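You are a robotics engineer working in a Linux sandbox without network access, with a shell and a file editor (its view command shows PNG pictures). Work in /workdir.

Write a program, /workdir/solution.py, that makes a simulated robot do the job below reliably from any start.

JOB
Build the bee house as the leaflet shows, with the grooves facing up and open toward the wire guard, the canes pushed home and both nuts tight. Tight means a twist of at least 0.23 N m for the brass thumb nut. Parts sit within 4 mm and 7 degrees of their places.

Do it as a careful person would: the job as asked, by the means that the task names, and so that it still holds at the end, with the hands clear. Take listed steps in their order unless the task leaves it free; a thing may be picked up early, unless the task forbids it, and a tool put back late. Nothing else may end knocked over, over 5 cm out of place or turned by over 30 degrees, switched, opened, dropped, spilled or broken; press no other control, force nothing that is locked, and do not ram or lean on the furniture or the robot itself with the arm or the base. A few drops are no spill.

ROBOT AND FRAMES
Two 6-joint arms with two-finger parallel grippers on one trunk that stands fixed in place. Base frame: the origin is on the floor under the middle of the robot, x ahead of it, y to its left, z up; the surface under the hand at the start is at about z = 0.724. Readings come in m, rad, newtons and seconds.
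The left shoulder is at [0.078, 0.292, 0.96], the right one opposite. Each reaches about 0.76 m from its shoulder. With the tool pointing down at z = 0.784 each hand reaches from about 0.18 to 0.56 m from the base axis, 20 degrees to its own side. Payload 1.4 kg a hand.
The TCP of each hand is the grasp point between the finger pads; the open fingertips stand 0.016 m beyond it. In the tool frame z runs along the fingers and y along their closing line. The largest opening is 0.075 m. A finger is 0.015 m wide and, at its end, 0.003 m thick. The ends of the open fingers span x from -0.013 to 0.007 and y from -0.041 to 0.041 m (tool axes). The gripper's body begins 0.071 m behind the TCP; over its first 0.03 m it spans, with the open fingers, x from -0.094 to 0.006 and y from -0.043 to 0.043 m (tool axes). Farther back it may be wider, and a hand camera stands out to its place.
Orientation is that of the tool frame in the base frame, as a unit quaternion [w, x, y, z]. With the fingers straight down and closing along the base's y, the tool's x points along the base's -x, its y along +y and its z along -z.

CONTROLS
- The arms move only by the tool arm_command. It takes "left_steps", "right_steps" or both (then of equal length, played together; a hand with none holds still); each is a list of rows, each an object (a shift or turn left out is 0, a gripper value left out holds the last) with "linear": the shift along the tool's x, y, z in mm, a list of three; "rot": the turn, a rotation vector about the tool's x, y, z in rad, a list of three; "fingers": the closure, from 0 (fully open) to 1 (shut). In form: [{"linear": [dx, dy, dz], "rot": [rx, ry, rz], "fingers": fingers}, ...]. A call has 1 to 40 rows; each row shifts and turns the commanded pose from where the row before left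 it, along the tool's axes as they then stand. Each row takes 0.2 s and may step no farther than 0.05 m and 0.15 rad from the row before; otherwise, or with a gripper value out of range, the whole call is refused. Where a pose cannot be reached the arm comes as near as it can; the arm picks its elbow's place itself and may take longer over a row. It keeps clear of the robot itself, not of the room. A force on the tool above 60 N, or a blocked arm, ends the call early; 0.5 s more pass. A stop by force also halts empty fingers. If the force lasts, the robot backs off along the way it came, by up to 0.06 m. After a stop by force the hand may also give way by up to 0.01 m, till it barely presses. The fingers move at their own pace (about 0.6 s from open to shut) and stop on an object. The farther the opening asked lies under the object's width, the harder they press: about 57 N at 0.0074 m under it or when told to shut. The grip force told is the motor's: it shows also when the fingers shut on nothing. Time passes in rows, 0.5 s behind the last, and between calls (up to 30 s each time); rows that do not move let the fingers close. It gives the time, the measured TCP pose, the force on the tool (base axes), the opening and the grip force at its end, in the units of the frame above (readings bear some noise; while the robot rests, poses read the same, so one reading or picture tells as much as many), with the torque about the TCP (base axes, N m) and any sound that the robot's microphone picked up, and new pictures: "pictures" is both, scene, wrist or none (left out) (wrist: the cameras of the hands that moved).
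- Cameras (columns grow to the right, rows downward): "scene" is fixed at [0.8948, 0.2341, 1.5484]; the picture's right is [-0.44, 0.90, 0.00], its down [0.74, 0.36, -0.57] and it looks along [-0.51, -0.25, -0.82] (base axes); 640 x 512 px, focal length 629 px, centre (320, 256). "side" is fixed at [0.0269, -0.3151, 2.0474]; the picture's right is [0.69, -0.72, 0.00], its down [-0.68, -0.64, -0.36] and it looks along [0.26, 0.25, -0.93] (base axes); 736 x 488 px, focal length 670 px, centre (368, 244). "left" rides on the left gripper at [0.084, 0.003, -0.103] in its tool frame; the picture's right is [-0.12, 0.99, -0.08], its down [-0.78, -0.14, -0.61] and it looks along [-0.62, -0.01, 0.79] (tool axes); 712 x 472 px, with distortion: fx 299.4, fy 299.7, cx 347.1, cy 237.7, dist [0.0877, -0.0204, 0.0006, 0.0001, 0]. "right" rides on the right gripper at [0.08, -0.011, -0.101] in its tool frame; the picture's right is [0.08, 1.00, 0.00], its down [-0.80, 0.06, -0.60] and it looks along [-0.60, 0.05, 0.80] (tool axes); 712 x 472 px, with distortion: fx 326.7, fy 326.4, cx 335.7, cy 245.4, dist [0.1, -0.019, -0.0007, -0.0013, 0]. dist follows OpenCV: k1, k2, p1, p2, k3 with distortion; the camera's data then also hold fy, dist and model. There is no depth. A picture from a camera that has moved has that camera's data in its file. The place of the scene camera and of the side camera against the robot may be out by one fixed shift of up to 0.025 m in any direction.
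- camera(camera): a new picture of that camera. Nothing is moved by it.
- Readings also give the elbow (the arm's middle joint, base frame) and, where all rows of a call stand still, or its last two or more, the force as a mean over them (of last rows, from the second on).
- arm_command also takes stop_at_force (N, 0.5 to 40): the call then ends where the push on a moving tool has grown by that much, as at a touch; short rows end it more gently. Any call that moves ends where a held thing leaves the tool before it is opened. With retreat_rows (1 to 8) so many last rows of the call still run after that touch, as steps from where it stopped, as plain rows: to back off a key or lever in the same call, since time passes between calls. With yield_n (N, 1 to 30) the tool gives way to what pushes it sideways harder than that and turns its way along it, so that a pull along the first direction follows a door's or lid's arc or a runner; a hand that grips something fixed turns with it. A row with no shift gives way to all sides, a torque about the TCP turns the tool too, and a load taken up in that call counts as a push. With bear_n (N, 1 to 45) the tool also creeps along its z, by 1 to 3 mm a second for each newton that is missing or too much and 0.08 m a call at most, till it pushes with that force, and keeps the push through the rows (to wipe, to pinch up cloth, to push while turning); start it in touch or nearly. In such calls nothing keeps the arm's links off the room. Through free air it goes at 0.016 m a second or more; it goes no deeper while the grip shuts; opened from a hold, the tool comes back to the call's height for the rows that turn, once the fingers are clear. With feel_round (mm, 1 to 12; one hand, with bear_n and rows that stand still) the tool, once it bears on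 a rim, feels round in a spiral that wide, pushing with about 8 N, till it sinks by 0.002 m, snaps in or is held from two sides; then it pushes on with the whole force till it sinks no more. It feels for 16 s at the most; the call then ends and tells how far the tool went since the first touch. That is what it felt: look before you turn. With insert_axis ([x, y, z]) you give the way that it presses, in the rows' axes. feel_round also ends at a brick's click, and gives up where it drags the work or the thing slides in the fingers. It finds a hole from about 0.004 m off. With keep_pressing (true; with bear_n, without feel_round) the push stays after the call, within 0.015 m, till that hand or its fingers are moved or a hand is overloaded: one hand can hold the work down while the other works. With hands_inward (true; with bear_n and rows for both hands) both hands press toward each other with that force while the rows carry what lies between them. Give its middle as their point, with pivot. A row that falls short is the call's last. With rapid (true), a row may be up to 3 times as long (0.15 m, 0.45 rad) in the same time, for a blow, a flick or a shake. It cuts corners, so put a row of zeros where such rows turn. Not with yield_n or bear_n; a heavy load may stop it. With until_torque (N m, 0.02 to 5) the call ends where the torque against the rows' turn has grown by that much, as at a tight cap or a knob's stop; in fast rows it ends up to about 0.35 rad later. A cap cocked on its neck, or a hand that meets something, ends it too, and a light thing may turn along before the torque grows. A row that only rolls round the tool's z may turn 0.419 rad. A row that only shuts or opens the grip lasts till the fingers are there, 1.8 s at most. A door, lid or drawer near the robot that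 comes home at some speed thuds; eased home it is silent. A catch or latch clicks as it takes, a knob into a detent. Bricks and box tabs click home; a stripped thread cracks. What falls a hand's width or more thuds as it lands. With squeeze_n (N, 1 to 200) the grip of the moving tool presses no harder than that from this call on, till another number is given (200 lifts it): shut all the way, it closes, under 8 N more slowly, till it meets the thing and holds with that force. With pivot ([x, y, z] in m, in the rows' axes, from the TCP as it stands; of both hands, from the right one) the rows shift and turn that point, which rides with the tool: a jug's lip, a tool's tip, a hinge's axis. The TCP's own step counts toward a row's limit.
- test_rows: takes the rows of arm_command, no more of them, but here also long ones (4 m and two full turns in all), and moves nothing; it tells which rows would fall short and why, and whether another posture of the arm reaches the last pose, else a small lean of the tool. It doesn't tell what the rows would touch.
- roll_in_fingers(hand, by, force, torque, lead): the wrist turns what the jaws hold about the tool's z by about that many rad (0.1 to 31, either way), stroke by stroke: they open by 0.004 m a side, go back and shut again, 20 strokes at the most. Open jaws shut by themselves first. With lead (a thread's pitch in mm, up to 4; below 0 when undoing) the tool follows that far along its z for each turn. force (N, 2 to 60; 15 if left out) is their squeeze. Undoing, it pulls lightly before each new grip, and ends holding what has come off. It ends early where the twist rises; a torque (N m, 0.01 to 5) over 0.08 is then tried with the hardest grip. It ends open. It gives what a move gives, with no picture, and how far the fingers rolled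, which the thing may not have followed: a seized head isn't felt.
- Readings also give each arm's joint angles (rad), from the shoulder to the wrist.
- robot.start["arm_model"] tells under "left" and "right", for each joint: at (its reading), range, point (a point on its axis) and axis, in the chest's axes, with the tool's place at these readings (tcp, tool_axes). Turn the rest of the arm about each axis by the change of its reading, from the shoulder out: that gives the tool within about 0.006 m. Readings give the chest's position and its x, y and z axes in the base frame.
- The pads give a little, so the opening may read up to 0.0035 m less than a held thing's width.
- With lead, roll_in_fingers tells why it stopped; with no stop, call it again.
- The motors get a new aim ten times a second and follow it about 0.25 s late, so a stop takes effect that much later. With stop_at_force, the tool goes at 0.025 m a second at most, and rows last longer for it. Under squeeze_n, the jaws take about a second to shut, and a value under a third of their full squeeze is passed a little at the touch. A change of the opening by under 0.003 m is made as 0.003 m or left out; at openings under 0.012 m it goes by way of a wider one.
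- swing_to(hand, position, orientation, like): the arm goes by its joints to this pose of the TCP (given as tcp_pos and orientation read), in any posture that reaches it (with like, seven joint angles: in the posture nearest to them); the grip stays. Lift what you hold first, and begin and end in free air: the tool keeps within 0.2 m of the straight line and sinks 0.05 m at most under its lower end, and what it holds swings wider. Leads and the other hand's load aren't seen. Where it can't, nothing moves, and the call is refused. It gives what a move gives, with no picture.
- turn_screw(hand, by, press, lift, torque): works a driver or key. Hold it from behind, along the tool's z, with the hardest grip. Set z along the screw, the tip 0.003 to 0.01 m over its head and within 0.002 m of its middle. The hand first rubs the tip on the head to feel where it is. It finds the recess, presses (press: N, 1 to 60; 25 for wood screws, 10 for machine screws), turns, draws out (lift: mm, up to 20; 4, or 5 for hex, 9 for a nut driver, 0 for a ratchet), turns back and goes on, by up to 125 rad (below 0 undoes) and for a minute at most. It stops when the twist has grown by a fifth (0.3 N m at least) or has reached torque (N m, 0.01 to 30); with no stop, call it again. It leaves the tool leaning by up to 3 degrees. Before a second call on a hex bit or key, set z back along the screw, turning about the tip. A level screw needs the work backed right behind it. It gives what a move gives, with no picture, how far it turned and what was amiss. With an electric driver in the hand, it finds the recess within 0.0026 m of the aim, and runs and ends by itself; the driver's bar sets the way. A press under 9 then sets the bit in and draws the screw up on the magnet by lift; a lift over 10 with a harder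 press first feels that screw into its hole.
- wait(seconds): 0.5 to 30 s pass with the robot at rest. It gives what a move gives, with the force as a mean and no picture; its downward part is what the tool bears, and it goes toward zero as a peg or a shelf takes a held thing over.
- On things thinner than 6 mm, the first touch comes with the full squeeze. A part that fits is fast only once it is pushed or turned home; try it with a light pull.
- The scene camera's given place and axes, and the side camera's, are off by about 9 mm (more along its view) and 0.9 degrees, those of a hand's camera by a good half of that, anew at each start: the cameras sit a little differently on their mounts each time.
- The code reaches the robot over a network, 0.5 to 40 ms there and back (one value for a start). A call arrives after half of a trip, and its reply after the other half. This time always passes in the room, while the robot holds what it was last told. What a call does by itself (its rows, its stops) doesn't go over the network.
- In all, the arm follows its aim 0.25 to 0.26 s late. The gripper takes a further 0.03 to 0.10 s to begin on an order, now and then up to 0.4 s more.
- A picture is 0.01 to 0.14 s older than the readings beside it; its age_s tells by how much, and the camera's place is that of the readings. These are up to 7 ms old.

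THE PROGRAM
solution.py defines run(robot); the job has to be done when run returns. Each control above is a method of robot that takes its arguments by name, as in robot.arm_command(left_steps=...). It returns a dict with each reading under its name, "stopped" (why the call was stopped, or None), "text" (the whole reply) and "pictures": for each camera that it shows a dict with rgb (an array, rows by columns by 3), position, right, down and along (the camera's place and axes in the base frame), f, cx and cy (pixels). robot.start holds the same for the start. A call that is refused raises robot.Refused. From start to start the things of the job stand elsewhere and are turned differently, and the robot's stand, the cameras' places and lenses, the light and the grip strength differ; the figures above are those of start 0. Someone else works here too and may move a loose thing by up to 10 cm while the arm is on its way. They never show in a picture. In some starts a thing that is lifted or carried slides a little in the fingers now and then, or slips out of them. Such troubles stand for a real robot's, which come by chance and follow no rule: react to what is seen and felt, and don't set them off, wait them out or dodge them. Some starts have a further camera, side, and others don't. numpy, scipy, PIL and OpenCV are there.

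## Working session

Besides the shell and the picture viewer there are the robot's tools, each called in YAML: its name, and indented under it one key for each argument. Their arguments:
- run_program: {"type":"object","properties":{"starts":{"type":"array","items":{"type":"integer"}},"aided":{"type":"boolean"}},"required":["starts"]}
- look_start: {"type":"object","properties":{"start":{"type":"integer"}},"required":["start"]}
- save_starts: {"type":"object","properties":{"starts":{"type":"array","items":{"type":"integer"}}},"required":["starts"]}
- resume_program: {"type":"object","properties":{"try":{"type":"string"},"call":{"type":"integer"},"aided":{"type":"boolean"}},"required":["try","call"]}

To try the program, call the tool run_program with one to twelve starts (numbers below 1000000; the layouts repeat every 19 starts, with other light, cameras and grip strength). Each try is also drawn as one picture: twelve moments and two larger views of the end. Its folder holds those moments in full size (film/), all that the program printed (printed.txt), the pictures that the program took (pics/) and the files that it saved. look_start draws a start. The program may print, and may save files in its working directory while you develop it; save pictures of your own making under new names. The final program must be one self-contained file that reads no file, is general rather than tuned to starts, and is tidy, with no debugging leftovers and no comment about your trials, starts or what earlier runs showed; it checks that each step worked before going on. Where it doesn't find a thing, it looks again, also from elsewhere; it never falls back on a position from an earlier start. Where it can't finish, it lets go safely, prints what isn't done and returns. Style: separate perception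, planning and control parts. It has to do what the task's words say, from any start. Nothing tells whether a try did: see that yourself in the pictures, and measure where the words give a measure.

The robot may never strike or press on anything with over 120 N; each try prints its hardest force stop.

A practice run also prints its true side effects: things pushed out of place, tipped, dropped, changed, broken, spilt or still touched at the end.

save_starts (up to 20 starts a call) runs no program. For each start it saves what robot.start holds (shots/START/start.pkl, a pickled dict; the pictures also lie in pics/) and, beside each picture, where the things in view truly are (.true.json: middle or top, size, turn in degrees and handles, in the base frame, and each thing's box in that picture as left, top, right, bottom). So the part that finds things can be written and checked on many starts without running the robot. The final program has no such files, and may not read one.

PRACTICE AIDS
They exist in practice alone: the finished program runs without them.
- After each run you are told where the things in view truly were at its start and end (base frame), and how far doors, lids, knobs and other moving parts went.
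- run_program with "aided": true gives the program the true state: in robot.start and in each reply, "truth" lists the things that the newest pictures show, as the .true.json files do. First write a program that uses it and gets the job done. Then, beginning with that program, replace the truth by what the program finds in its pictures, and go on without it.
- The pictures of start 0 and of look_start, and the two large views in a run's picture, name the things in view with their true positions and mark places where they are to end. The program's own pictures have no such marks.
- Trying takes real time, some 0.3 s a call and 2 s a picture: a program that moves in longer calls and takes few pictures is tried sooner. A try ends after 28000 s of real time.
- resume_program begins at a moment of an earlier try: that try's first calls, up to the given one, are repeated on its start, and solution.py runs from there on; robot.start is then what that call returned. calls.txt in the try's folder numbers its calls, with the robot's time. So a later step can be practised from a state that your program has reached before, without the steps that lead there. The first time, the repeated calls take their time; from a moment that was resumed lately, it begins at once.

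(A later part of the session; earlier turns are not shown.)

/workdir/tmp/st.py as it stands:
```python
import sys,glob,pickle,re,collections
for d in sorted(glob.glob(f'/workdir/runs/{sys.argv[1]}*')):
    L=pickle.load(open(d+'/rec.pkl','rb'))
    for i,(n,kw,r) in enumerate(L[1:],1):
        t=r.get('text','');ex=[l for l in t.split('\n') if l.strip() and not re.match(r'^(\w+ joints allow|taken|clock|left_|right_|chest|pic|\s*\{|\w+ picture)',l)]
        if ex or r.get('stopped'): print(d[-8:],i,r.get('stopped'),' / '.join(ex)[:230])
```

run_program:
  starts: [165,166,167,168,169,170,171,172]

```text
start 165: the program ran to its end; ended at 848 s after 281 calls; force stops 0; side effects: none; picture: runs/067_start165/film.png
truly, at the start (base frame, m): bee house floor middle [0.456, -0.051, 0.783], turned -95.0 degrees; pale nest tray middle [0.291, 0.367, 0.728], turned -160.0 degrees; pale nest tray middle [0.316, -0.26, 0.728], turned -103.0 degrees; pale nest tray middle [0.29, -0.364, 0.728], turned -24.0 degrees; dark nest tray middle [0.325, -0.048, 0.728], turned 178.0 degrees; dark nest tray middle [0.244, -0.055, 0.728], turned -170.0 degrees; dark nest tray middle [0.278, -0.152, 0.728], turned -94.0 degrees; cane block middle [0.279, 0.065, 0.732], turned -101.0 degrees; cane block middle [0.304, 0.186, 0.732], turned 174.0 degrees; bamboo cane middle [0.48, 0.381, 0.731], turned -89.0 degrees; bamboo cane middle [0.48, 0.35, 0.731], turned -89.0 degrees; bamboo cane middle [0.48, 0.317, 0.731], turned -89.0 degrees; bamboo cane middle [0.481, 0.285, 0.731], turned -89.0 degrees; short wall middle [0.482, -0.168, 0.771], turned 1.0 degrees; long wall middle [0.482, -0.196, 0.771], turned 1.0 degrees; short wall middle [0.483, -0.224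, 0.771], turned 1.0 degrees
truly, at the end (base frame, m): bee house floor middle [0.444, -0.02, 0.783], turned -80.0 degrees; pale nest tray middle [0.442, 0.015, 0.77], turned -79.0 degrees; pale nest tray middle [0.441, 0.015, 0.786], turned -80.0 degrees; pale nest tray middle [0.442, 0.015, 0.754], turned -80.0 degrees; dark nest tray middle [0.453, -0.053, 0.77], turned -80.0 degrees; dark nest tray middle [0.453, -0.053, 0.754], turned -80.0 degrees; dark nest tray middle [0.278, -0.152, 0.728], turned -94.0 degrees; cane block middle [0.279, 0.065, 0.732], turned -101.0 degrees; cane block middle [0.304, 0.186, 0.732], turned 174.0 degrees; bamboo cane middle [0.48, 0.381, 0.731], turned -89.0 degrees; bamboo cane middle [0.48, 0.35, 0.731], turned -89.0 degrees; bamboo cane middle [0.48, 0.317, 0.731], turned -89.0 degrees; bamboo cane middle [0.481, 0.285, 0.731], turned -89.0 degrees; short wall middle [0.482, -0.168, 0.771], turned 1.0 degrees; long wall middle [0.482, -0.196, 0.771], turned 1.0 degrees; short wall middle [0.483, -0.224, 0.771], turned 1.0 degrees
Stopped: no pale tray is to be seen. Not done: fitting a pale tray, fitting a dark tray, fitting a cane block, fitting a cane, fitting a short wall, fitting a long wall, fitting a wire guard, fitting a roof, fitting a nut, tightening the nuts.
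real 1196 in calls 972 calls 282

start 166: the program ran to its end; ended at 1085 s after 360 calls; force stops 0; side effects: none; picture: runs/067_start166/film.png
truly, at the start (base frame, m): bee house floor middle [0.434, -0.005, 0.777], turned -79.0 degrees; pale nest tray middle [0.303, 0.042, 0.722], turned -164.0 degrees; pale nest tray middle [0.242, 0.256, 0.722], turned -86.0 degrees; pale nest tray middle [0.286, -0.147, 0.722], turned -84.0 degrees; dark nest tray middle [0.244, 0.16, 0.722], turned -84.0 degrees; dark nest tray middle [0.263, -0.345, 0.722], turned 168.0 degrees; dark nest tray middle [0.32, -0.211, 0.722], turned 97.0 degrees; cane block middle [0.252, 0.332, 0.726], turned -80.0 degrees; cane block middle [0.296, -0.062, 0.726], turned -66.0 degrees; bamboo cane middle [0.451, 0.415, 0.726], turned -88.0 degrees; bamboo cane middle [0.452, 0.385, 0.726], turned -88.0 degrees; bamboo cane middle [0.453, 0.351, 0.726], turned -88.0 degrees; bamboo cane middle [0.446, 0.32, 0.726], turned -88.0 degrees; short wall middle [0.465, -0.134, 0.765], turned 2.0 degrees; long wall middle [0.466, -0.162, 0.765], turned 2.0 degrees; short wall middle [0.466, -0.19, 0.765], turned 2.0 degrees
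truly, at the end (base frame, m): bee house floor middle [0.379, -0.008, 0.777], turned -88.0 degrees; pale nest tray middle [0.382, 0.026, 0.748], turned -88.0 degrees; pale nest tray middle [0.381, 0.027, 0.78], turned -90.0 degrees; pale nest tray middle [0.382, 0.027, 0.764], turned -88.0 degrees; dark nest tray middle [0.384, -0.042, 0.764], turned -88.0 degrees; dark nest tray middle [0.383, -0.042, 0.748], turned -88.0 degrees; dark nest tray middle [0.384, -0.042, 0.78], turned -88.0 degrees; cane block middle [0.381, 0.027, 0.8], turned -89.0 degrees; cane block middle [0.384, -0.042, 0.8], turned -88.0 degrees; bamboo cane middle [0.377, -0.029, 0.799], turned -88.0 degrees; bamboo cane middle [0.376, 0.015, 0.799], turned -90.0 degrees; bamboo cane middle [0.375, 0.039, 0.799], turned -90.0 degrees; bamboo cane middle [0.378, -0.054, 0.799], turned -88.0 degrees; short wall middle [0.385, -0.077, 0.771], turned 2.0 degrees; long wall middle [0.44, -0.006, 0.771], turned 92.0 degrees; short wall middle [0.381, 0.061, 0.771], turned 2.0 degrees
Stopped: the nut cannot be set upright. Not done: fitting a nut, tightening the nuts.
real 1520 in calls 1273 calls 361

start 167: the program ran to its end; ended at 1411 s after 507 calls; force stops 0; side effects: none; picture: runs/067_start167/film.png
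truly, at the start (base frame, m): bee house floor middle [0.473, -0.116, 0.787], turned -90.0 degrees; pale nest tray middle [0.265, -0.339, 0.732], turned -49.0 degrees; pale nest tray middle [0.22, -0.144, 0.732], turned 132.0 degrees; pale nest tray middle [0.305, 0.065, 0.732], turned -79.0 degrees; dark nest tray middle [0.273, 0.322, 0.732], turned -72.0 degrees; dark nest tray middle [0.202, -0.492, 0.732], turned -127.0 degrees; dark nest tray middle [0.32, -0.208, 0.732], turned 8.0 degrees; cane block middle [0.299, 0.191, 0.736], turned -163.0 degrees; cane block middle [0.259, -0.007, 0.736], turned -89.0 degrees; bamboo cane middle [0.5, 0.293, 0.736], turned -96.0 degrees; bamboo cane middle [0.497, 0.263, 0.736], turned -96.0 degrees; bamboo cane middle [0.482, 0.232, 0.736], turned -96.0 degrees; bamboo cane middle [0.49, 0.197, 0.736], turned -96.0 degrees; short wall middle [0.438, -0.253, 0.775], turned -6.0 degrees; long wall middle [0.435, -0.281, 0.775], turned -6.0 degrees; short wall middle [0.432, -0.309, 0.775], turned -6.0 degrees
truly, at the end (base frame, m): bee house floor middle [0.37, -0.096, 0.787], turned -98.0 degrees; pale nest tray middle [0.378, -0.062, 0.79], turned -99.0 degrees; pale nest tray middle [0.378, -0.062, 0.774], turned -99.0 degrees; pale nest tray middle [0.378, -0.062, 0.758], turned -97.0 degrees; dark nest tray middle [0.369, -0.131, 0.774], turned -97.0 degrees; dark nest tray middle [0.368, -0.13, 0.79], turned -97.0 degrees; dark nest tray middle [0.368, -0.131, 0.758], turned -97.0 degrees; cane block middle [0.378, -0.062, 0.81], turned -96.0 degrees; cane block middle [0.369, -0.13, 0.81], turned -97.0 degrees; bamboo cane middle [0.361, -0.141, 0.81], turned -96.0 degrees; bamboo cane middle [0.364,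 -0.117, 0.81], turned -96.0 degrees; bamboo cane middle [0.373, -0.05, 0.81], turned -96.0 degrees; bamboo cane middle [0.371, -0.074, 0.81], turned -97.0 degrees; short wall middle [0.364, -0.165, 0.781], turned -7.0 degrees; long wall middle [0.431, -0.104, 0.781], turned 82.0 degrees; short wall middle [0.382, -0.028, 0.781], turned -8.0 degrees
The bee house is built and both nuts are tight.
real 2816 in calls 2570 calls 508

start 168: the program ran to its end; ended at 1589 s after 558 calls; force stops 0; side effects: none; picture: runs/067_start168/film.png
truly, at the start (base frame, m): bee house floor middle [0.42, -0.089, 0.785], turned -85.0 degrees; pale nest tray middle [0.3, -0.166, 0.73], turned -173.0 degrees; pale nest tray middle [0.225, -0.429, 0.73], turned 152.0 degrees; pale nest tray middle [0.269, -0.009, 0.73], turned 122.0 degrees; dark nest tray middle [0.211, -0.126, 0.73], turned 143.0 degrees; dark nest tray middle [0.232, 0.305, 0.73], turned -136.0 degrees; dark nest tray middle [0.235, -0.3, 0.73], turned -58.0 degrees; cane block middle [0.211, 0.15, 0.734], turned -80.0 degrees; cane block middle [0.228, 0.063, 0.734], turned -81.0 degrees; bamboo cane middle [0.428, 0.32, 0.734], turned -90.0 degrees; bamboo cane middle [0.428, 0.289, 0.734], turned -90.0 degrees; bamboo cane middle [0.428, 0.255, 0.734], turned -90.0 degrees; bamboo cane middle [0.428, 0.224, 0.734], turned -90.0 degrees; short wall middle [0.424, -0.23, 0.773], turned 0.0 degrees; long wall middle [0.424, -0.258, 0.773], turned 0.0 degrees; short wall middle [0.424, -0.286, 0.773], turned 0.0 degrees
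truly, at the end (base frame, m): bee house floor middle [0.38, -0.077, 0.785], turned -101.0 degrees; pale nest tray middle [0.39, -0.043, 0.756], turned -101.0 degrees; pale nest tray middle [0.39, -0.044, 0.788], turned -101.0 degrees; pale nest tray middle [0.39, -0.044, 0.772], turned -101.0 degrees; dark nest tray middle [0.377, -0.111, 0.772], turned -101.0 degrees; dark nest tray middle [0.377, -0.111, 0.756], turned -101.0 degrees; dark nest tray middle [0.377, -0.111, 0.788], turned -100.0 degrees; cane block middle [0.377, -0.111, 0.808], turned -100.0 degrees; cane block middle [0.39, -0.044, 0.808], turned -101.0 degrees; bamboo cane middle [0.373, -0.098, 0.808], turned -100.0 degrees; bamboo cane middle [0.368, -0.122, 0.807], turned -100.0 degrees; bamboo cane middle [0.387, -0.031, 0.808], turned -101.0 degrees; short wall middle [0.397, -0.01, 0.779], turned -11.0 degrees; long wall middle [0.441, -0.088, 0.779], turned 79.0 degrees; short wall middle [0.371, -0.145, 0.779], turned -11.0 degrees; wire guard middle [0.321, -0.065, 0.779], turned 79.0 degrees
The bee house is built and both nuts are tight.
real 3080 in calls 2788 calls 559

start 169: the program ran to its end; ended at 821 s after 273 calls; force stops 0; side effects: none; picture: runs/067_start169/film.png
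truly, at the start (base frame, m): bee house floor middle [0.477, -0.052, 0.787], turned -106.0 degrees; pale nest tray middle [0.244, -0.427, 0.732], turned -8.0 degrees; pale nest tray middle [0.333, 0.303, 0.732], turned 69.0 degrees; pale nest tray middle [0.321, 0.19, 0.732], turned 80.0 degrees; dark nest tray middle [0.256, -0.186, 0.732], turned 90.0 degrees; dark nest tray middle [0.282, 0.032, 0.732], turned -68.0 degrees; dark nest tray middle [0.311, -0.08, 0.732], turned -80.0 degrees; cane block middle [0.307, 0.115, 0.736], turned 85.0 degrees; cane block middle [0.236, -0.302, 0.736], turned -156.0 degrees; bamboo cane middle [0.53, 0.362, 0.735], turned -98.0 degrees; bamboo cane middle [0.526, 0.332, 0.735], turned -98.0 degrees; bamboo cane middle [0.521, 0.299, 0.735], turned -98.0 degrees; bamboo cane middle [0.502, 0.27, 0.735], turned -99.0 degrees; short wall middle [0.451, -0.181, 0.775], turned -8.0 degrees; long wall middle [0.447, -0.209, 0.775], turned -8.0 degrees; short wall middle [0.444, -0.237, 0.775], turned -8.0 degrees
truly, at the end (base frame, m): bee house floor middle [0.371, -0.018, 0.787], turned -89.0 degrees; pale nest tray middle [0.374, 0.017, 0.79], turned -91.0 degrees; pale nest tray middle [0.375, 0.017, 0.758], turned -88.0 degrees; pale nest tray middle [0.375, 0.017, 0.774], turned -89.0 degrees; dark nest tray middle [0.375, -0.052, 0.79], turned -88.0 degrees; dark nest tray middle [0.376, -0.053, 0.774], turned -89.0 degrees; dark nest tray middle [0.376, -0.052, 0.758], turned -89.0 degrees; cane block middle [0.376, -0.052, 0.81], turned -88.0 degrees; cane block middle [0.374, 0.017, 0.81], turned -90.0 degrees; bamboo cane middle [0.369, -0.04, 0.809], turned -87.0 degrees; bamboo cane middle [0.37, -0.065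, 0.809], turned -88.0 degrees; bamboo cane middle [0.368, 0.029, 0.809], turned -90.0 degrees; bamboo cane middle [0.368, 0.004, 0.809], turned -90.0 degrees; short wall middle [0.375, -0.018, 0.781], turned 1.0 degrees; long wall middle [0.446, -0.213, 0.775], turned -8.0 degrees; short wall middle [0.444, -0.237, 0.775], turned -8.0 degrees
Stopped: the short wall is out of reach. Not done: fitting a short wall, fitting a long wall, fitting a wire guard, fitting a roof, fitting a nut, tightening the nuts.
real 1191 in calls 967 calls 274

start 170: the program ran to its end; ended at 1411 s after 518 calls; force stops 0; side effects: none; picture: runs/067_start170/film.png
truly, at the start (base frame, m): bee house floor middle [0.534, -0.028, 0.78], turned -78.0 degrees; pale nest tray middle [0.316, -0.095, 0.725], turned -98.0 degrees; pale nest tray middle [0.364, -0.227, 0.725], turned 1.0 degrees; pale nest tray middle [0.343, 0.372, 0.725], turned -12.0 degrees; dark nest tray middle [0.307, 0.247, 0.725], turned -88.0 degrees; dark nest tray middle [0.327, -0.335, 0.725], turned -70.0 degrees; dark nest tray middle [0.292, 0.071, 0.725], turned -86.0 degrees; cane block middle [0.362, 0.0, 0.729], turned -94.0 degrees; cane block middle [0.342, -0.45, 0.729], turned -19.0 degrees; bamboo cane middle [0.485, 0.4, 0.729], turned -86.0 degrees; bamboo cane middle [0.487, 0.369, 0.729], turned -86.0 degrees; bamboo cane middle [0.489, 0.336, 0.729], turned -86.0 degrees; bamboo cane middle [0.501, 0.285, 0.729], turned -86.0 degrees; short wall middle [0.516, -0.149, 0.768], turned 4.0 degrees; long wall middle [0.518, -0.177, 0.768], turned 4.0 degrees; short wall middle [0.52, -0.205, 0.768], turned 4.0 degrees
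truly, at the end (base frame, m): bee house floor middle [0.382, -0.015, 0.78], turned -92.0 degrees; pale nest tray middle [0.386, 0.019, 0.783], turned -91.0 degrees; pale nest tray middle [0.386, 0.019, 0.751], turned -92.0 degrees; pale nest tray middle [0.386, 0.02, 0.767], turned -92.0 degrees; dark nest tray middle [0.383, -0.049, 0.783], turned -91.0 degrees; dark nest tray middle [0.384, -0.049, 0.751], turned -92.0 degrees; dark nest tray middle [0.384, -0.049, 0.767], turned -91.0 degrees; cane block middle [0.384, -0.049, 0.803], turned -91.0 degrees; cane block middle [0.387, 0.02, 0.803], turned -91.0 degrees; bamboo cane middle [0.378, -0.037, 0.802], turned -90.0 degrees; bamboo cane middle [0.378, -0.061, 0.803], turned -91.0 degrees; bamboo cane middle [0.381, 0.032, 0.802], turned -91.0 degrees; short wall middle [0.385, -0.015, 0.774], turned -2.0 degrees; long wall middle [0.443, -0.016, 0.774], turned 88.0 degrees; short wall middle [0.387, 0.054, 0.774], turned -2.0 degrees; wire guard middle [0.321, -0.013, 0.774], turned 88.0 degrees
The bee house is built and both nuts are tight.
real 2668 in calls 2457 calls 519

start 171: the program ran to its end; ended at 1460 s after 604 calls; force stops 0; side effects: none; picture: runs/067_start171/film.png
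truly, at the start (base frame, m): bee house floor middle [0.5, -0.059, 0.787], turned -98.0 degrees; pale nest tray middle [0.316, 0.156, 0.732], turned 76.0 degrees; pale nest tray middle [0.326, -0.199, 0.732], turned -89.0 degrees; pale nest tray middle [0.289, -0.282, 0.732], turned 76.0 degrees; dark nest tray middle [0.363, 0.223, 0.732], turned 82.0 degrees; dark nest tray middle [0.292, -0.373, 0.732], turned -112.0 degrees; dark nest tray middle [0.315, -0.006, 0.732], turned 48.0 degrees; cane block middle [0.321, -0.112, 0.736], turned 90.0 degrees; cane block middle [0.325, 0.085, 0.736], turned -110.0 degrees; bamboo cane middle [0.534, 0.351, 0.736], turned -93.0 degrees; bamboo cane middle [0.532, 0.321, 0.736], turned -93.0 degrees; bamboo cane middle [0.53, 0.287, 0.736], turned -93.0 degrees; bamboo cane middle [0.528, 0.255, 0.736], turned -93.0 degrees; short wall middle [0.496, -0.197, 0.775], turned -3.0 degrees; long wall middle [0.491, -0.281, 0.775], turned -3.0 degrees; short wall middle [0.493, -0.253, 0.775], turned -3.0 degrees
truly, at the end (base frame, m): bee house floor middle [0.388, -0.025, 0.787], turned -95.0 degrees; pale nest tray middle [0.394, 0.009, 0.774], turned -95.0 degrees; pale nest tray middle [0.395, 0.009, 0.758], turned -95.0 degrees; pale nest tray middle [0.394, 0.009, 0.79], turned -96.0 degrees; dark nest tray middle [0.388, -0.06, 0.774], turned -95.0 degrees; dark nest tray middle [0.388, -0.059, 0.79], turned -94.0 degrees; dark nest tray middle [0.388, -0.059, 0.758], turned -95.0 degrees; cane block middle [0.394, 0.009, 0.81], turned -96.0 degrees; cane block middle [0.388, -0.059, 0.81], turned -94.0 degrees; bamboo cane middle [0.382, -0.046, 0.809], turned -94.0 degrees; bamboo cane middle [0.388, 0.022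, 0.81], turned -96.0 degrees; bamboo cane middle [0.386, -0.003, 0.809], turned -96.0 degrees; bamboo cane middle [0.38, -0.071, 0.809], turned -95.0 degrees; short wall middle [0.398, 0.043, 0.781], turned -5.0 degrees; long wall middle [0.449, -0.03, 0.781], turned 85.0 degrees; short wall middle [0.385, -0.094, 0.781], turned -5.0 degrees
The bee house is built and both nuts are tight.
real 2901 in calls 2723 calls 605

start 172: the program ran to its end; ended at 1373 s after 524 calls; force stops 0; side effects: none; picture: runs/067_start172/film.png
truly, at the start (base frame, m): bee house floor middle [0.513, -0.057, 0.777], turned -103.0 degrees; pale nest tray middle [0.431, 0.32, 0.722], turned -122.0 degrees; pale nest tray middle [0.394, 0.234, 0.722], turned 86.0 degrees; pale nest tray middle [0.297, -0.239, 0.722], turned 82.0 degrees; dark nest tray middle [0.291, -0.161, 0.722], turned 73.0 degrees; dark nest tray middle [0.265, -0.349, 0.722], turned 132.0 degrees; dark nest tray middle [0.367, 0.158, 0.722], turned 89.0 degrees; cane block middle [0.329, 0.079, 0.726], turned -79.0 degrees; cane block middle [0.337, -0.04, 0.726], turned -131.0 degrees; bamboo cane middle [0.634, 0.36, 0.726], turned -104.0 degrees; bamboo cane middle [0.629, 0.33, 0.726], turned -104.0 degrees; bamboo cane middle [0.618, 0.298, 0.726], turned -104.0 degrees; bamboo cane middle [0.611, 0.267, 0.726], turned -104.0 degrees; short wall middle [0.498, -0.172, 0.765], turned -14.0 degrees; long wall middle [0.491, -0.199, 0.765], turned -14.0 degrees; short wall middle [0.484, -0.226, 0.765], turned -14.0 degrees
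truly, at the end (base frame, m): bee house floor middle [0.374, -0.026, 0.777], turned -91.0 degrees; pale nest tray middle [0.378, 0.009, 0.748], turned -92.0 degrees; pale nest tray middle [0.379, 0.008, 0.764], turned -92.0 degrees; pale nest tray middle [0.379, 0.008, 0.78], turned -91.0 degrees; dark nest tray middle [0.377, -0.061, 0.764], turned -91.0 degrees; dark nest tray middle [0.376, -0.061, 0.78], turned -90.0 degrees; dark nest tray middle [0.377, -0.061, 0.748], turned -92.0 degrees; cane block middle [0.379, 0.008, 0.8], turned -90.0 degrees; cane block middle [0.376, -0.061, 0.8], turned -90.0 degrees; bamboo cane middle [0.37, -0.073, 0.799], turned -90.0 degrees; bamboo cane middle [0.37, -0.049, 0.799], turned -90.0 degrees; bamboo cane middle [0.372, -0.004, 0.799], turned -91.0 degrees; bamboo cane middle [0.373, 0.021, 0.799], turned -90.0 degrees; short wall middle [0.378, -0.027, 0.771], turned -1.0 degrees; long wall middle [0.436, -0.028, 0.771], turned 89.0 degrees; short wall middle [0.379, 0.042, 0.771], turned -2.0 degrees
The bee house is built and both nuts are tight.
real 2500 in calls 2320 calls 525
```

```bash
cd /workdir; ./sm 067 | cut -c1-420 | grep -v "^  File\|^    \(raise\|self\|~\|\^\|builder\)" ; python3 tmp/st.py 067 | cut -c1-90
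```

```text
067_start165 | 8:PTr 
   !!15 the right hand was held up | 17:DTl f1 f1 | 30:PTl f1 f1 | 42:DTl f1 f1 | 54:PTr f5 f2 P P P 
   !!97 the pale tray does not go home | 97:PTr f2 f1 P P P 
   !!123 the pale tray does not go home | 123:PTl f1 f1 P P P 
   !!146 the pale tray does not go home | 146:PTl | 155:PTl f1 f1 P P P 
   !!176 the pale tray does not go home | 176:PTr | 185:PTr f2 f1 P P P 
   !!211 the pale tray does not go home | 211:PTl | 219:PTl | 227:PTl | 235:PTl f1 f1 P P P 
   !!256 the pale tray does not go home | 256:PTl 
   !!260 the left hand was held up 
   !!279 no pale tray is to be seen 
279 Traceback Traceback (most recent call last):
<run_path>.Setback: no pale tray is to be seen

280     trim l [0.84 0.44 -0.12] [-0.06 -0.59 -0.31]
281     trim r [-1.5 -0.41 0.83] [0.05 -0.32 0.09]

067_start166 | 8:PTl f1 f1 | 20:DTr f1 f1 | 33:PTl(9) | 42:PTr f1 f1 | 55:DTl(9) | 64:DTr f1 f1 | 77:PTl(9) | 86:PTl f1 f1 | 98:DTr(11) | 107:DTl f2 f1 | 124:CBr | 133:CBr f1 f1 | 145:CBl(8) | 153:CBl f1 f1 | 166:drag | 176:Cl f1 P | 190:Cl f1 P | 205:Cl f1 P | 220:Cl f1 P | 235:drag | 245:SWr f1 | 256:SWr f1 P | 271:SWr f1 | 283:WGr f1 P | 297:LWr f1 P | 311:Rl f2 | 331:Nl 
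   !!351 no nut is to be seen | 351:Nl 
   !!358 the nut has been moved 
   !!358 the nut cannot be set upright 
   !!358 the nut cannot be set upright 
   !!358 the nut cannot be set upright 
   !!358 the nut cannot be set upright 
   !!358 the nut cannot be set upright 
   !!358 the nut cannot be set upright 
358 Traceback Traceback (most recent call last):
<run_path>.Setback: the nut cannot be set upright

359     trim l [0.12 -0.73 0.00] [-0.11 -0.38 -0.11]
360     trim r [-0.43 0.43 -0.27] [0.06 -0.59 -0.01]

067_start167 | 8:DTr f2 f1 | 24:PTr f1 f1 | 36:PTl f1 f1 | 49:DTl(9) | 57:DTr f1 f1 | 70:PTr(18) pick f1 f1 | 82:DTl(inf) pick f1 f1 | 95:CBl f1 f1 | 108:CBl(8) | 116:CBr 
   !!118 the cane block is turned otherwise than planned | 118:CBl(5) f1 f1 | 131:drag | 139:Cl f1 P | 154:Cl f1 P | 169:Cl f1 P | 184:Cl f2 P | 203:drag | 210:SWr f1 | 221:SWr f1 | 232:SWr f1 | 243:WGr f1 | 254:LWr 
   !!258 the right hand was held up | 260:LWr f1 | 271:Rr f1 | 285:Nl(7) f2 | 305:Nl(7) | 313:Nr f1 379:N8=0.05 394:N1=0.00 406:N1=0.37 454:N7=0.04 469:N1=0.04 485:N1=0.27 491:N1=0.39 502:N1=0.36
067_start168 | 20:PTl f1 f1 | 33:DTl(10) | 41:DTr f1 f1 P | 57:PTl f1 f1 | 70:DTl(6) f1 f1 | 82:PTr(10) | 91:PTr f1 f1 | 103:DTr(22) pick | 111:DTr f2 f1 | 127:CBl(9) | 136:CBl f1 f1 | 148:CBl(10) 
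   !!152 the left hand was held up | 154:CBl(12) | 162:CBr 
   !!164 the cane block is turned otherwise than planned | 164:CBl 
   !!166 the cane block is turned otherwise than planned | 166:CBr | 175:CBr f2 f1 | 191:drag | 200:Cl f1 P | 214:Cl f1 P | 228:Cl f1 P | 243:Cl f1 P | 258:drag | 268:SWr f1 | 279:SWr f1 | 290:SWr f1 | 301:WGr f1 P | 315:LWr f1 P | 329:Rr f1 | 343:Nl f1 | 358:Nl(7) | 366:Nr f1 436:N9=0.00 448:N1=0.43 506:N9=0.06 518:N1=0.38 531:N1=0.09 
   !!532 the right hand was held up 537:N1=0.04 
   !!538 the right hand was held up 544:N1=0.13 
   !!545 the right hand was held up 553:N1=0.38
067_start169 | 8:DTr f1 f1 | 20:PTl(9) | 29:PTr f1 f1 | 42:DTr f1 f1 | 54:PTl(9) | 63:PTr f1 f1 | 76:PTr(9) | 84:PTl f1 f1 | 97:DTl(10) 
   !!99 the left hand was held up | 99:DTl(14) 
   !!99 no free way for the left hand | 99:DTl(28) pick | 110:DTr f5 f1 | 138:CBr f1 f1 | 152:CBl(inf) pick | 160:CBl f1 f1 | 173:drag | 182:Cl f1 P | 196:Cl f1 P | 209:Cl f1 P | 223:Cl f1 P | 238:drag | 249:SWr f1 | 261:SWr f1 | 272:SWl(inf) 
   !!272 the short wall is out of reach | 272:SWl(inf) 
   !!272 the short wall is out of reach | 272:SWl(inf) 
   !!272 the short wall is out of reach | 272:SWl(inf) 
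   !!272 the short wall is out of reach | 272:SWl(inf) 
   !!272 the short wall is out of reach | 272:SWl(inf) 
   !!272 the short wall is out of reach | 272:SWl(inf) 
   !!272 the short wall is out of reach | 272:SWl(inf) 
   !!272 the short wall is out of reach 
272 Traceback Traceback (most recent call last):
<run_path>.Setback: the short wall is out of reach

273     trim r [0.52 -0.47 -0.16] [-0.19 -0.25 -0.31]

067_start170 | 24:PTr f1 f1 | 36:DTr f1 f1 | 48:PTl f1 f1 | 61:DTl(9) | 69:DTr f2 f1 | 86:PTr f1 f1 | 98:DTl(9) | 107:DTr f1 f1 | 120:CBr f1 f1 | 132:CBr f1 f1 | 145:drag | 154:Cl f1 P | 168:Cl f1 P | 181:Cl(inf) 
   !!183 the cane is out of reach | 183:Cl f1 P | 197:Cl f1 P | 212:drag | 220:SWr f1 | 231:SWr f1 | 242:SWr f1 | 253:WGr 
   !!257 the right hand was held up | 259:WGr f1 P | 273:LWr f1 P | 287:Rl 
   !!292 the roof has been moved | 292:Rl 
   !!296 the left hand was held up | 298:Rl | 307:Rl f2 | 326:Nl f1 | 340:Nl f2 409:N8=0.07 424:N1=-0.03 435:N1=0.38 494:N9=0.07 503:N1=0.37 513:N1=0.39
067_start171 | 8:DTr f2 f1 | 24:PTr f5 f1 | 52:PTr(7) f1 f1 | 65:DTl(8) | 74:DTr f1 f1 | 87:PTr(10) | 95:PTr f1 f1 | 107:DTl(inf) shove | 111:DTr f2 f1 | 127:CBr f1 f1 | 139:CBr(8) | 147:CBr f1 f1 | 160:drag | 168:Cl f1 P | 182:Cl f1 P | 195:Cl f1 P | 209:Cl f1 P | 224:drag | 233:SWr f1 | 244:SWr f1 | 255:SWr f1 | 266:WGr f1 P | 281:LWr f1 P | 295:Rl(8) | 304:Rl f1 | 318:Nl f1 | 332:Nl f3 399:N7=0.06 414:N1=0.02 429:
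067_start172 | 8:PTl f1 f1 | 20:DTl(9) | 28:DTr f1 f1 | 41:PTl(9) | 49:PTr f1 f1 | 62:DTr(9) | 71:DTl f7 f1 | 106:PTr(9) | 115:PTl f1 f1 | 128:DTr(9) | 137:DTr f1 f1 | 149:CBr f4 f1 | 171:CBl(8) 
   !!176 the cane block is turned otherwise than planned | 180:CBl f1 f1 | 192:drag | 201:Cl f1 P | 215:Cl f1 P | 228:Cl f1 P | 242:Cl f1 P | 257:drag | 265:SWr f1 | 276:SWr f1 | 287:SWr f1 | 298:WGr f1 | 309:LWr f1 | 320:Rr(6) f1 | 334:Nl f2 | 354:Nl f1 423:N9=0.03 435:N1=0.39 494:N9=0.04 505:N1=0.41 519:N1=0.36
start165 15 stopped in row 5 (right hand): the held thing left the tool; the commanded pos
start165 260 stopped in row 5 (left hand): the held thing left the tool; the commanded pos
start167 258 stopped in row 5 (right hand): the held thing left the tool; the commanded po
start168 152 stopped in row 5 (left hand): the held thing left the tool; the commanded pos
start168 532 stopped in row 5 (right hand): the held thing left the tool; the commanded po
start168 538 stopped in row 5 (right hand): the held thing left the tool; the commanded po
start168 545 stopped in row 3 (right hand): the held thing left the tool; the commanded po
start169 99 None left hand out of reach, approached as far as the arm can: row 30 (row 30:
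start170 257 stopped in row 9 (right hand): the held thing left the tool; the commanded po
start170 296 stopped in row 5 (left hand): the held thing left the tool; the commanded pos
```

```bash
cd /workdir && ./tr 067_start165 | grep -v "worth\|trim" | awk '$1>=36 && $1<=97' | grep -v "look" | cut -c1-120;  ./tr 067_start165 | grep "look" | awk '($1>=40 && $1<=43) || ($1>=86 && $1<=91)' | cut -c1-140; ./ov 067_start165 0.62 o0042_l:200:200:1224:944 o0088_r:200:200:1224:944 o0091_r:200:200:1224:944 2>&1 | tail -1; ls runs/067_start165 | grep "^o00[89]" | tr '\n' ' '
```

```text
37    fed 0 -1.86 [-0.73 -0.18 0.00] [0.10 0.00 -0.40]
39    fed 0 0.87 [0.31 0.58 0.00] [0.60 0.30 0.10]
40    release 0.50 15.00 [-0.22 -1.1 0.00] [-1.0 1.6 5.2]
42    placed 0.00 [0.00 0.00 0.00 -0.00 0.00 -0.00]
42 PLAN dark tray left 1.49 [321.8 -44.3 -91.2] [-5.8 -0.00 40.0]
44    at grip [0.93 -2.4 1.3]
45    width 44.00
47    hover [2.8 0.56 -1.2 0.41 -0.16 -0.12] grasp [-7.9 0.01 16.7 -0.18 39.9 -0.20]
49    fed 0 3.49 [0.18 -0.23 0.00] [0.90 -1.5 0.30]
51    fed 0 0.84 [0.50 -0.09 0.00] [0.40 0.10 -0.10]
52    release -0.50 2.72 [0.41 -0.90 0.00] [0.40 -0.30 -0.10]
54    placed 0.74 [-0.24 0.03 -0.11 -0.36 0.27 -0.00]
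54 PLAN pale tray right 1.91 [315.0 -256.7 -12.4] [14.9 -0.00 20.0]
57    at grip [1.3 0.71 -0.03]
58    width 44.00
60    hover [0.30 0.08 -2.3 0.81 0.56 0.01] grasp [12.5 -0.15 19.6 -0.45 19.2 -0.06]
62    fed 0 6.85 [-0.41 0.07 0.00] [2.0 2.0 7.2]
64    before [-0.69 -0.25 -0.94 0.04 0.28 -0.18]
66    fed 1 6.10 [-0.87 2.0 0.00] [0.80 1.1 3.1]
69    fed 2 6.29 [0.64 1.7 0.00] [0.40 0.40 3.5]
72    fed 3 6.18 [0.82 2.6 0.00] [1.1 0.20 0.50]
75    before [-0.68 1.9 -0.87 1.2 -4.6 0.76]
77    fed 4 0.37 [-2.2 1.5 0.00] [-1.2 -0.50 0.30]
79    fed 0 16.33 [1.6 1.5 0.00] [-0.20 0.50 4.5]
82    before [1.2 -0.10 5.7 -1.4 5.8 -0.10]
84    fed 1 -0.46 [-0.45 1.1 0.00] [1.0 0.40 0.30]
85    release -0.50 15.40 [1.0 0.25 0.00] [1.1 -0.40 6.6]
88    placed 0.75 [-0.47 -0.14 16.3 0.25 -0.14 -0.03]
89    placed 0.82 [-0.42 -0.21 16.3 0.17 0.10 -0.15]
90    pushed [-2.4 0.03 15.3] [-2.5 0.00 9.1]
91    placed 0.84 [-0.07 -0.34 16.6 0.14 0.18 -0.32]
92    placed 0.82 [-0.14 -0.21 16.3 0.13 0.11 -0.18]
93    pushed [0.52 0.31 15.3] [0.60 0.80 9.4]
94    placed 0.84 [0.11 -0.24 16.4 0.06 0.18 -0.32]
95    placed 0.82 [-0.04 -0.16 16.3 0.12 0.15 -0.20]
96    pushed [-0.20 0.56 15.3] [1.4 2.4 10.3]
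97    placed 0.84 [0.02 -0.01 16.1 0.16 0.05 0.02]
97 SETBACK the pale tray does not go home
97 PLAN pale tray right 1.45 [459.2 -12.4 -4.0] [-5.8 -0.00 40.0]
42     look l [-0.24 -0.55 -0.44] *flor:0.82/432 *paay:0.00/0 daay:0.90/280 roof:0.87/255 shll:0.77/123
43     look l [-1.0 -0.10 1.1] *daay:0.84/342 flor:0.64/216 daay:0.43/232 daay:0.68/293 paay:0.59/192
88     look r [-0.26 0.27 -1.4] l [0.76 0.16 1.4] *flor:0.82/573 *paay:0.75/299 daay:0.84/354 roof:0.87/378 shll:0.84/167
89     look r [0.10 -0.86 -1.0] *flor:0.85/241 *paay:0.82/189 cack:0.87/135 daay:0.81/179 roof:0.76/253
90     look r [-1.00 -0.08 -0.05] *flor:0.60/293 daay:0.78/186 paay:0.18/177 roof:0.81/251 cack:0.88/129
91     look r [-1.1 0.15 -1.3] *flor:0.85/243 *paay:0.84/200 daay:0.79/184 roof:0.81/250 cack:0.89/145
o0082_l.jpg o0082_r.jpg o0088_l.jpg o0088_r.jpg o0089_r.jpg o0090_r.jpg o0091_r.jpg o0092_r.jpg o0093_r.jpg o0094_r.jpg o0095_r.jpg o0096_r.jpg o0097_r.jpg o0099_r.jpg 
```

```bash
cd /workdir && ./tr 067_start165 | grep -v "worth\|trim" | awk '$1>=12 && $1<=17' | cut -c1-140; cat src/40_room.py
```

```text
13     look r [0.37 -0.51 -1.7] *paay:0.83/234 *flor:0.86/251 roof:0.89/230 shll:0.87/85 loll:0.83/61
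13    hover [-1.1 -2.1 -4.3 0.57 0.28 -0.02] grasp [-4.9 -0.15 19.7 -0.24 19.9 0.16]
15 SETBACK the right hand was held up
16     look r [-0.46 1.1 -0.76] flor:0.90/576 daay:0.89/346 daay:0.92/331 daay:0.81/332 shll:0.86/84
17     look r [0.25 0.55 -1.4] flor:0.75/687 roof:0.74/260 daay:0.87/186 cack:0.91/140 shll:0.72/86
17    candidate 0.80 371.06 75.32 [460.1 -11.9 747.7 -4.4 -0.09 0.76]
17    candidate 0.74 373.76 53.71 [459.6 -11.7 747.5 175.6 -0.13 -0.97]
17 detect fallen pale tray 75.32 [460.1 -11.9 747.7 -4.4 -0.09 0.76] 721.29
17 PLAN dark tray left 1.89 [241.6 -52.2 -79.7] [-4.5 -0.00 30.0]


# =============================================================================
# Perception: the things on the table
# =============================================================================

KIT = {FLOOR: 1, LOADED_RACK: 1, STAND: 1, ROOF: 1, PALE_TRAY: 3, BLOCK: 2, DARK_TRAY: 3, CANE: 4, NUT: 2}
FLAT_PARTS = (PALE_TRAY, DARK_TRAY, BLOCK, ROOF)
LOOK_ALIKE = {PALE_TRAY: DARK_TRAY, DARK_TRAY: PALE_TRAY}
# How far a thing may be from where it is thought to be (mm and degrees, in its own frame).
IN_HAND, NUT_IN_HAND = (2.5, 1.2, 2, 0.7, 3, 1), (1.5, 1.5, 2, 0.1, 0.1, 0.1)
SLID_IN_HAND, SWUNG_IN_HAND = (3, 1.2, 5, 0.7, 5, 1), (2.5, 0, 2.5, 0, 22, 0)
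IN_SLOT, IN_SEAT = (0.7, 0.4, 0.5, 1.5, 0.4, 0.4), (0.5, 0.5, 0.5, 0.7, 0.7, 0.7)
ON_TABLE, ON_THREAD = (1.5, 1.5, 0.4, 0.2, 0.2, 1), (0.3, 0.3, 1.5, 0, 0, 0)
NUDGED, PUSHED, TUMBLED = (3, 3, 0, 0, 0, 2), (8, 8, 0, 0, 0, 7), (3, 3, 3, 7, 7, 4)
CAMERA_SHIFT, CAMERA_DRIFT = (3, 3, 3, 0, 0, 0), (2, 2, 2, 0.5, 0.5, 0.5)


def view_worth(part, view, hiders):
    """How much of a part a view shows, and how closely."""
    edges = visible_edges(part, view, hiders)
    return np.sum(edges["length"] * edges["weight"] * (200 / norm(edges["point"] - view.eye)) ** 1.5)


def brightness(part, view):
    """How bright a part's middle line is against the whole picture."""
    line = transform(part.pose, np.outer(np.linspace(-0.9, 0.9, 21), X * part.shape.bounds[1, 0]))
    return np.median(sample(view.colours, view.project(line))[:, 0]) / np.median(view.colours[view.clear > 0, 0])


def bore_evidence(block, view, hiders):
    """How strongly a view tells that a block's bores are in its front end rather than in its back."""
    evidence = 0.0
    for end in (-1, 1):
        grid = [(51 * end, y + dy, BORE_Z + dz) for y in (-BORE_Y, 0, BORE_Y) for dy in (-2, 0, 2) for dz in (0, 2, 4)]
        points = transform(block.pose, grid)
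        sight = view.eye - points[13]
        size = 12 * view.focal * end * dot(sight, block.pose[:3, 0]) / dot(sight, sight)
        if size > 4 and view.shows(points, hiders).all():
            left, middle, right = sample(view.colours, view.project(points))[:, 0].reshape(3, -1).mean(1) + 5
            evidence -= end * min(size - 3, 9) * np.clip((0.8 - max(left, right) / middle) / 0.12, -1, 1)
    return evidence


def mesh_evidence(wall, views, hiders):
    """How much fine detail the views show on a wall's faces."""
    details = [np.zeros(1)]
    for view in views:
        side = np.sign(transform(inverse(wall.pose), view.eye)[1])
        points = transform(wall.pose, [(x, 4 * side, z) for x in range(-56, 57, 4) for z in range(30, 77, 3)])
        shown = view.shows(points, hiders) & (np.abs(unit(view.eye - points) @ wall.pose[:3, 1]) > 0.2)
        details.append(norm(sample(edge_field(view.colours), view.project(points))[shown, :2]))
    return np.concatenate(details).mean()


class Room:
    """The table's height, the parts on it and the obstacles round them."""

    LOW, HIGH = np.array([120.0, -680.0]), np.array([840.0, 560.0])

    def __init__(self, views):
        self.table, self.parts, self.sightings, self.astray = 720.0, [], {}, set()
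        calibration = Calibration(views)
        for shape in (FLOOR, LOADED_RACK, STAND, ROOF, PALE_TRAY, BLOCK, DARK_TRAY):
            right_end = min([self.HIGH[1]] + [part.middle[1] for part in self.parts if shape is STAND])
            self.detect(shape, views, KIT[shape], high=(self.HIGH[0], right_end))
            self.table = np.median([part.pose[2, 3] for part in self.parts] or [self.table])
        flat = [part for part in self.parts if part.shape is not STAND]
        if len(flat) >= 3:
            calibration.level([(part.pose[:3, 3], self.sightings[part]) for part in flat])
            self.table = calibration.table
        for part in self.parts:
            x, y, _, yaw = coordinates(part.pose)[:4]
            part.pose = pose(x, y, self.table, yaw)
            Fit([part], self.sightings[part], self.parts, {part: (3, 3, 1, 0.2, 0.2, 2)}, (3, 2, 1, 0.5))
        for shape in (CANE, NUT):
            self.detect(shape, views, KIT[shape])
        self.resolve(self.parts, views)
        if self.all(CANE):
            middle = np.mean([cane.middle for cane in self.all(CANE)], 0)
            self.parts.append(Part(CANE_RACK, pose(*middle[:2], self.table, coordinates(self.all(CANE)[0].pose)[3])))
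        self.clutter = self.columns(calibration.points[np.bincount(calibration.point_of, calibration.misfit < 1) >= 3])

    def all(self, shape):
        return [part for part in self.parts if part.shape is shape]

    def loose(self, shape):
        return [part for part in self.all(shape) if part.parent not in self.all(FLOOR)]

    def family(self, part):
        return [other for other in self.parts if part in (other, other.parent)]

    def missing(self):
        """The shapes of which the kit has more than the room."""
        shapes = [LOADED_RACK if part.shape is WALL_RACK else part.shape for part in self.parts] + [STAND]
        return [shape for shape, count in KIT.items() if shapes.count(shape) < count]

    def hiders(self, part):
        return face_planes(solids_of(self.parts, part))

    def resolve(self, parts, views):
        """Reads from the views what the outlines of newly found parts leave open."""
        for part in list(parts):
            if part.shape is BLOCK:
                self.orient(part, views)
            elif part.shape is LOADED_RACK:
                self.unload(part, views)

    def orient(self, block, views):
        """Turns a block's model round if the views so far show its bores at the other end."""
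        block.direction_proof += sum(bore_evidence(block, view, self.hiders(block)) for view in views)
        if block.direction_proof < 0:
            block.local, block.direction_proof = block.local @ BLOCK.half_turn, -block.direction_proof

    def unload(self, rack, views):
        """Splits the loaded rack into the rack and its five walls."""
        rack.shape = WALL_RACK
        walls = [Part(shape, rack.pose @ shift(0, y, RACK_BOTTOM))
                 for y, shape in zip(RACK_SLOTS, itertools.cycle((SHORT_WALL, LONG_WALL)))]
        self.parts += walls
        for wall in walls:
            wall.attach(rack)
        trace("mesh", np.array([mesh_evidence(wall, views, self.hiders(wall)) for wall in walls[1::2]]))
        max(walls[1::2], key=lambda wall: mesh_evidence(wall, views, self.hiders(wall))).shape = GUARD

    def columns(self, points):
        """Solids under the points that stand above the table and belong to no known part."""
        above = (points[:, 2] > self.table + 25) & (points[:, 2] < self.table + 400) & (points[:, 0] > 200)
        points = points[above & ~np.any([part.covers(points, 12) for part in self.parts], 0) & (points[:, 0] < 900)]
        points = points[(norm(points[:, None] - points) < 60).sum(1) >= 3]
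        cells = np.round(points[:, :2] / [30, 120])
        groups = [points[(cells == cell).all(1)] for cell in np.unique(cells, axis=0)]
        return np.reshape([corners((*group.min(0)[:2] - (3, 30), self.table), group.max(0) + (40, 30, 10))
                           for group in groups], (-1, 8, 3))

    def detect(self, shape, views, count, low=LOW, high=HIGH):
        """Searches the views for so many more parts of a shape; they join the room."""
        height = self.table + (CANE_HEIGHT - 2 if shape is CANE else 0)
        known = [part for part in self.parts if part.shape is not CANE_RACK]
        hiders, qualities, tries = face_planes(solids_of(known)), {}, 0
        for x, y, yaw, _ in EdgeMap(views, height + shape.level, low, high).search(shape):
            sure = [part for part, quality in qualities.items() if quality > 0.68]
            if len(sure) == count or tries > 2 * count + 3:
                break
            guess = Part(shape, pose(x, y, height, yaw))
            if not guess.overlaps(known + sure):
                best = sorted(views, key=lambda view: -view_worth(guess, view, hiders))[:5]
                quality, part = self.identify(guess, best)
                tries += 1
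                if shape is CANE:
                    quality *= min(1.0, brightness(part, best[0]) / 1.15) ** 2
                if part.shape is shape and quality > (0.66 if shape in FLAT_PARTS else 0.53):
                    qualities[part], self.sightings[part] = quality, best
        found = []
        for part in sorted(qualities, key=qualities.get, reverse=True):
            if len(found) < count and not part.overlaps(found):
                found.append(part)
        self.parts += found
        trace("detect", shape.name, len(found), np.array(sorted(qualities.values())[::-1]))
        return found

    def detect_fallen(self, shape, views, low, high):
        """Searches some views for one more part that may lie on any face or lean on other things."""
        known, evidence = face_planes(solids_of(self.parts)), {}

        def free(frame):
            return ((known[..., :3] @ Part(shape, frame).middle + known[..., 3]).max(1) > 2).all()

        for face, rest in enumerate(shape.rests):
            outline, lifts = (lying(shape, rest), [0]) if face else (shape, [0, 8, 16, 24])
            places = [(score, pose(x, y, height, yaw)) for height in self.table + np.array(lifts)
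                      for x, y, yaw, score in EdgeMap(views, height + outline.level, low, high).search(outline)[:40]]
            frames = [frame for _, frame in sorted(places, key=lambda place: -place[0]) if free(frame @ rest)]
            turns = [np.eye(4)] + [shape.half_turn] * (outline.symmetry == 1)
            for frame, turn in itertools.product(frames[:2 * len(lifts) + 1], turns):
                part = Part(shape, frame @ turn @ rest)
                seek(part, [part], views, self.parts, TUMBLED)
                fit = Fit([part], views, self.parts, {part: TUMBLED}, (3, 2, 1, 0.5))
                if fit.quality(part) > 0.66 and free(part.pose) and part.solids[..., 2].min() > self.table - 3.5:
                    near = [other for other in self.parts if other.covers(part.middle[None], 60).any()]
                    gain = self.support(near + [part], views) - self.support(near, views)
                    evidence[part] = min(gain, self.support([part], views))
                    trace("   candidate", fit.quality(part), fit.seen[part], evidence[part], coordinates(part.pose))
        found = [part for part in sorted(evidence, key=evidence.get)[-1:] if evidence[part] > norm(shape.bounds[1]) / 3]
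        for part in found:
            x, y, z, yaw = coordinates(part.pose)[:4]
            trace("detect fallen", shape.name, evidence[part], coordinates(part.pose), self.table)
            if part.pose[2, 2] > 0.9993 and abs(z - self.table) < 2.5:
                part.pose = pose(x, y, (z + self.table) / 2, yaw)
        self.parts += found
        return found

    def support(self, parts, views):
        """How many more of the edges of some parts the views confirm than they would by chance."""
        fit = Fit(parts, views, self.parts + parts, {views[0]: np.full(6, 0.01)}, (0.5,))
        return sum(fit.found[part] - 0.6 * fit.seen[part] for part in parts)

    def identify(self, guess, views):
        """The best fit near a guess, also turned round or of the shape that looks alike, with its quality."""
        shapes = [guess.shape] + ([LOOK_ALIKE[guess.shape]] if guess.shape in LOOK_ALIKE else [])
        turns = [np.eye(4)] + [guess.shape.half_turn] * (guess.shape.symmetry == 1 and guess.shape not in (BLOCK, STAND))
        parts = [Part(shape, guess.pose @ turn) for shape in shapes for turn in turns]
        fits = [Fit([part], views, self.parts, {part: (5, 5, 4, 0.6, 0.6, 3)}, (5, 3, 2, 1, 0.5)) for part in parts]
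        return max(((fit.quality(part), part) for fit, part in zip(fits, parts)), key=lambda pair: pair[0])

    def looseness(self, part):
        if part.parent in self.parts:
            return IN_SLOT if part.shape in WALLS else IN_SEAT
        if part.parent:
            return NUT_IN_HAND if part.shape is NUT else IN_HAND
        return ON_TABLE

    def base(self, part):
        return part.parent if part.parent in self.parts else part

    def observe(self, views, doubts):
        """Brings fresh views and the parts in them into agreement; some parts may be farther off, by their doubts.

        A thing on the table that the views do not confirm keeps its pose, and is sought more widely next time.
        """
        priors = {item: item.local for item in self.parts + views}
        held = [part for part in self.parts if part.parent in views]
        resting = [part for part in self.parts if not self.base(part).parent and part.shape is not CANE_RACK]
        shown, sighted = [], []
        for view in views:
            worth = {part: view_worth(part, view, self.hiders(part)) for part in resting}
            best = [part for part in sorted(worth, key=worth.get, reverse=True)[:7] if worth[part] > 25]
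            marks = [part for part in best if self.base(part) not in self.astray]
            witnessed = len(views) > 1 and any(part.parent is view for part in held)
            trace("    worth", sum(map(worth.get, marks)))
            if sum(map(worth.get, marks)) > (650 if witnessed else 150):
                seek(view, marks, [view], self.parts, CAMERA_SHIFT)
                sighted.append(view)
            shown += best
        doubts = ({part: self.looseness(part) for part in held} | doubts
                  | {part: PUSHED for part in map(self.base, shown) if part in self.astray})
        for part, spreads in doubts.items():
            family = [part] + [child for child in shown if child.parent is part]
            if spreads is SLID_IN_HAND:
                pads = part.parent.pose @ inverse(part.parent.arm.mount()) @ shift(z=9)
                seek(part, family, views, self.parts, SWUNG_IN_HAND, pads)
                priors[part] = part.local
            placed_by_witness = part in held and sighted and part.parent not in sighted
            seek(part, family, [part.parent] if placed_by_witness else sighted or views, self.parts, spreads)
            if placed_by_witness:
                seek(part.parent, family, sighted, self.parts, CAMERA_SHIFT)
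        parts = list(dict.fromkeys([*doubts, *shown]))
        bases = list(dict.fromkeys(map(self.base, parts)))
        spreads = {part: np.maximum(self.looseness(part), doubts.get(part, 0)) for part in parts + bases}
        fit = Fit(parts, views, self.parts, spreads | dict.fromkeys(views, CAMERA_DRIFT), (2.5, 1.5, 1, 0.5, 0.5), priors)
        unconfirmed = {part for part in bases if not part.parent and fit.quality(part, unseen=1.0) < 0.5}
        self.astray = self.astray - set(bases) | unconfirmed
        for part in spreads:
            if self.base(part) in unconfirmed:
                part.local = priors[part]
            elif part in self.loose(BLOCK) and fit.quality(part) > 0.6:
                self.orient(part, views)
        return fit
```

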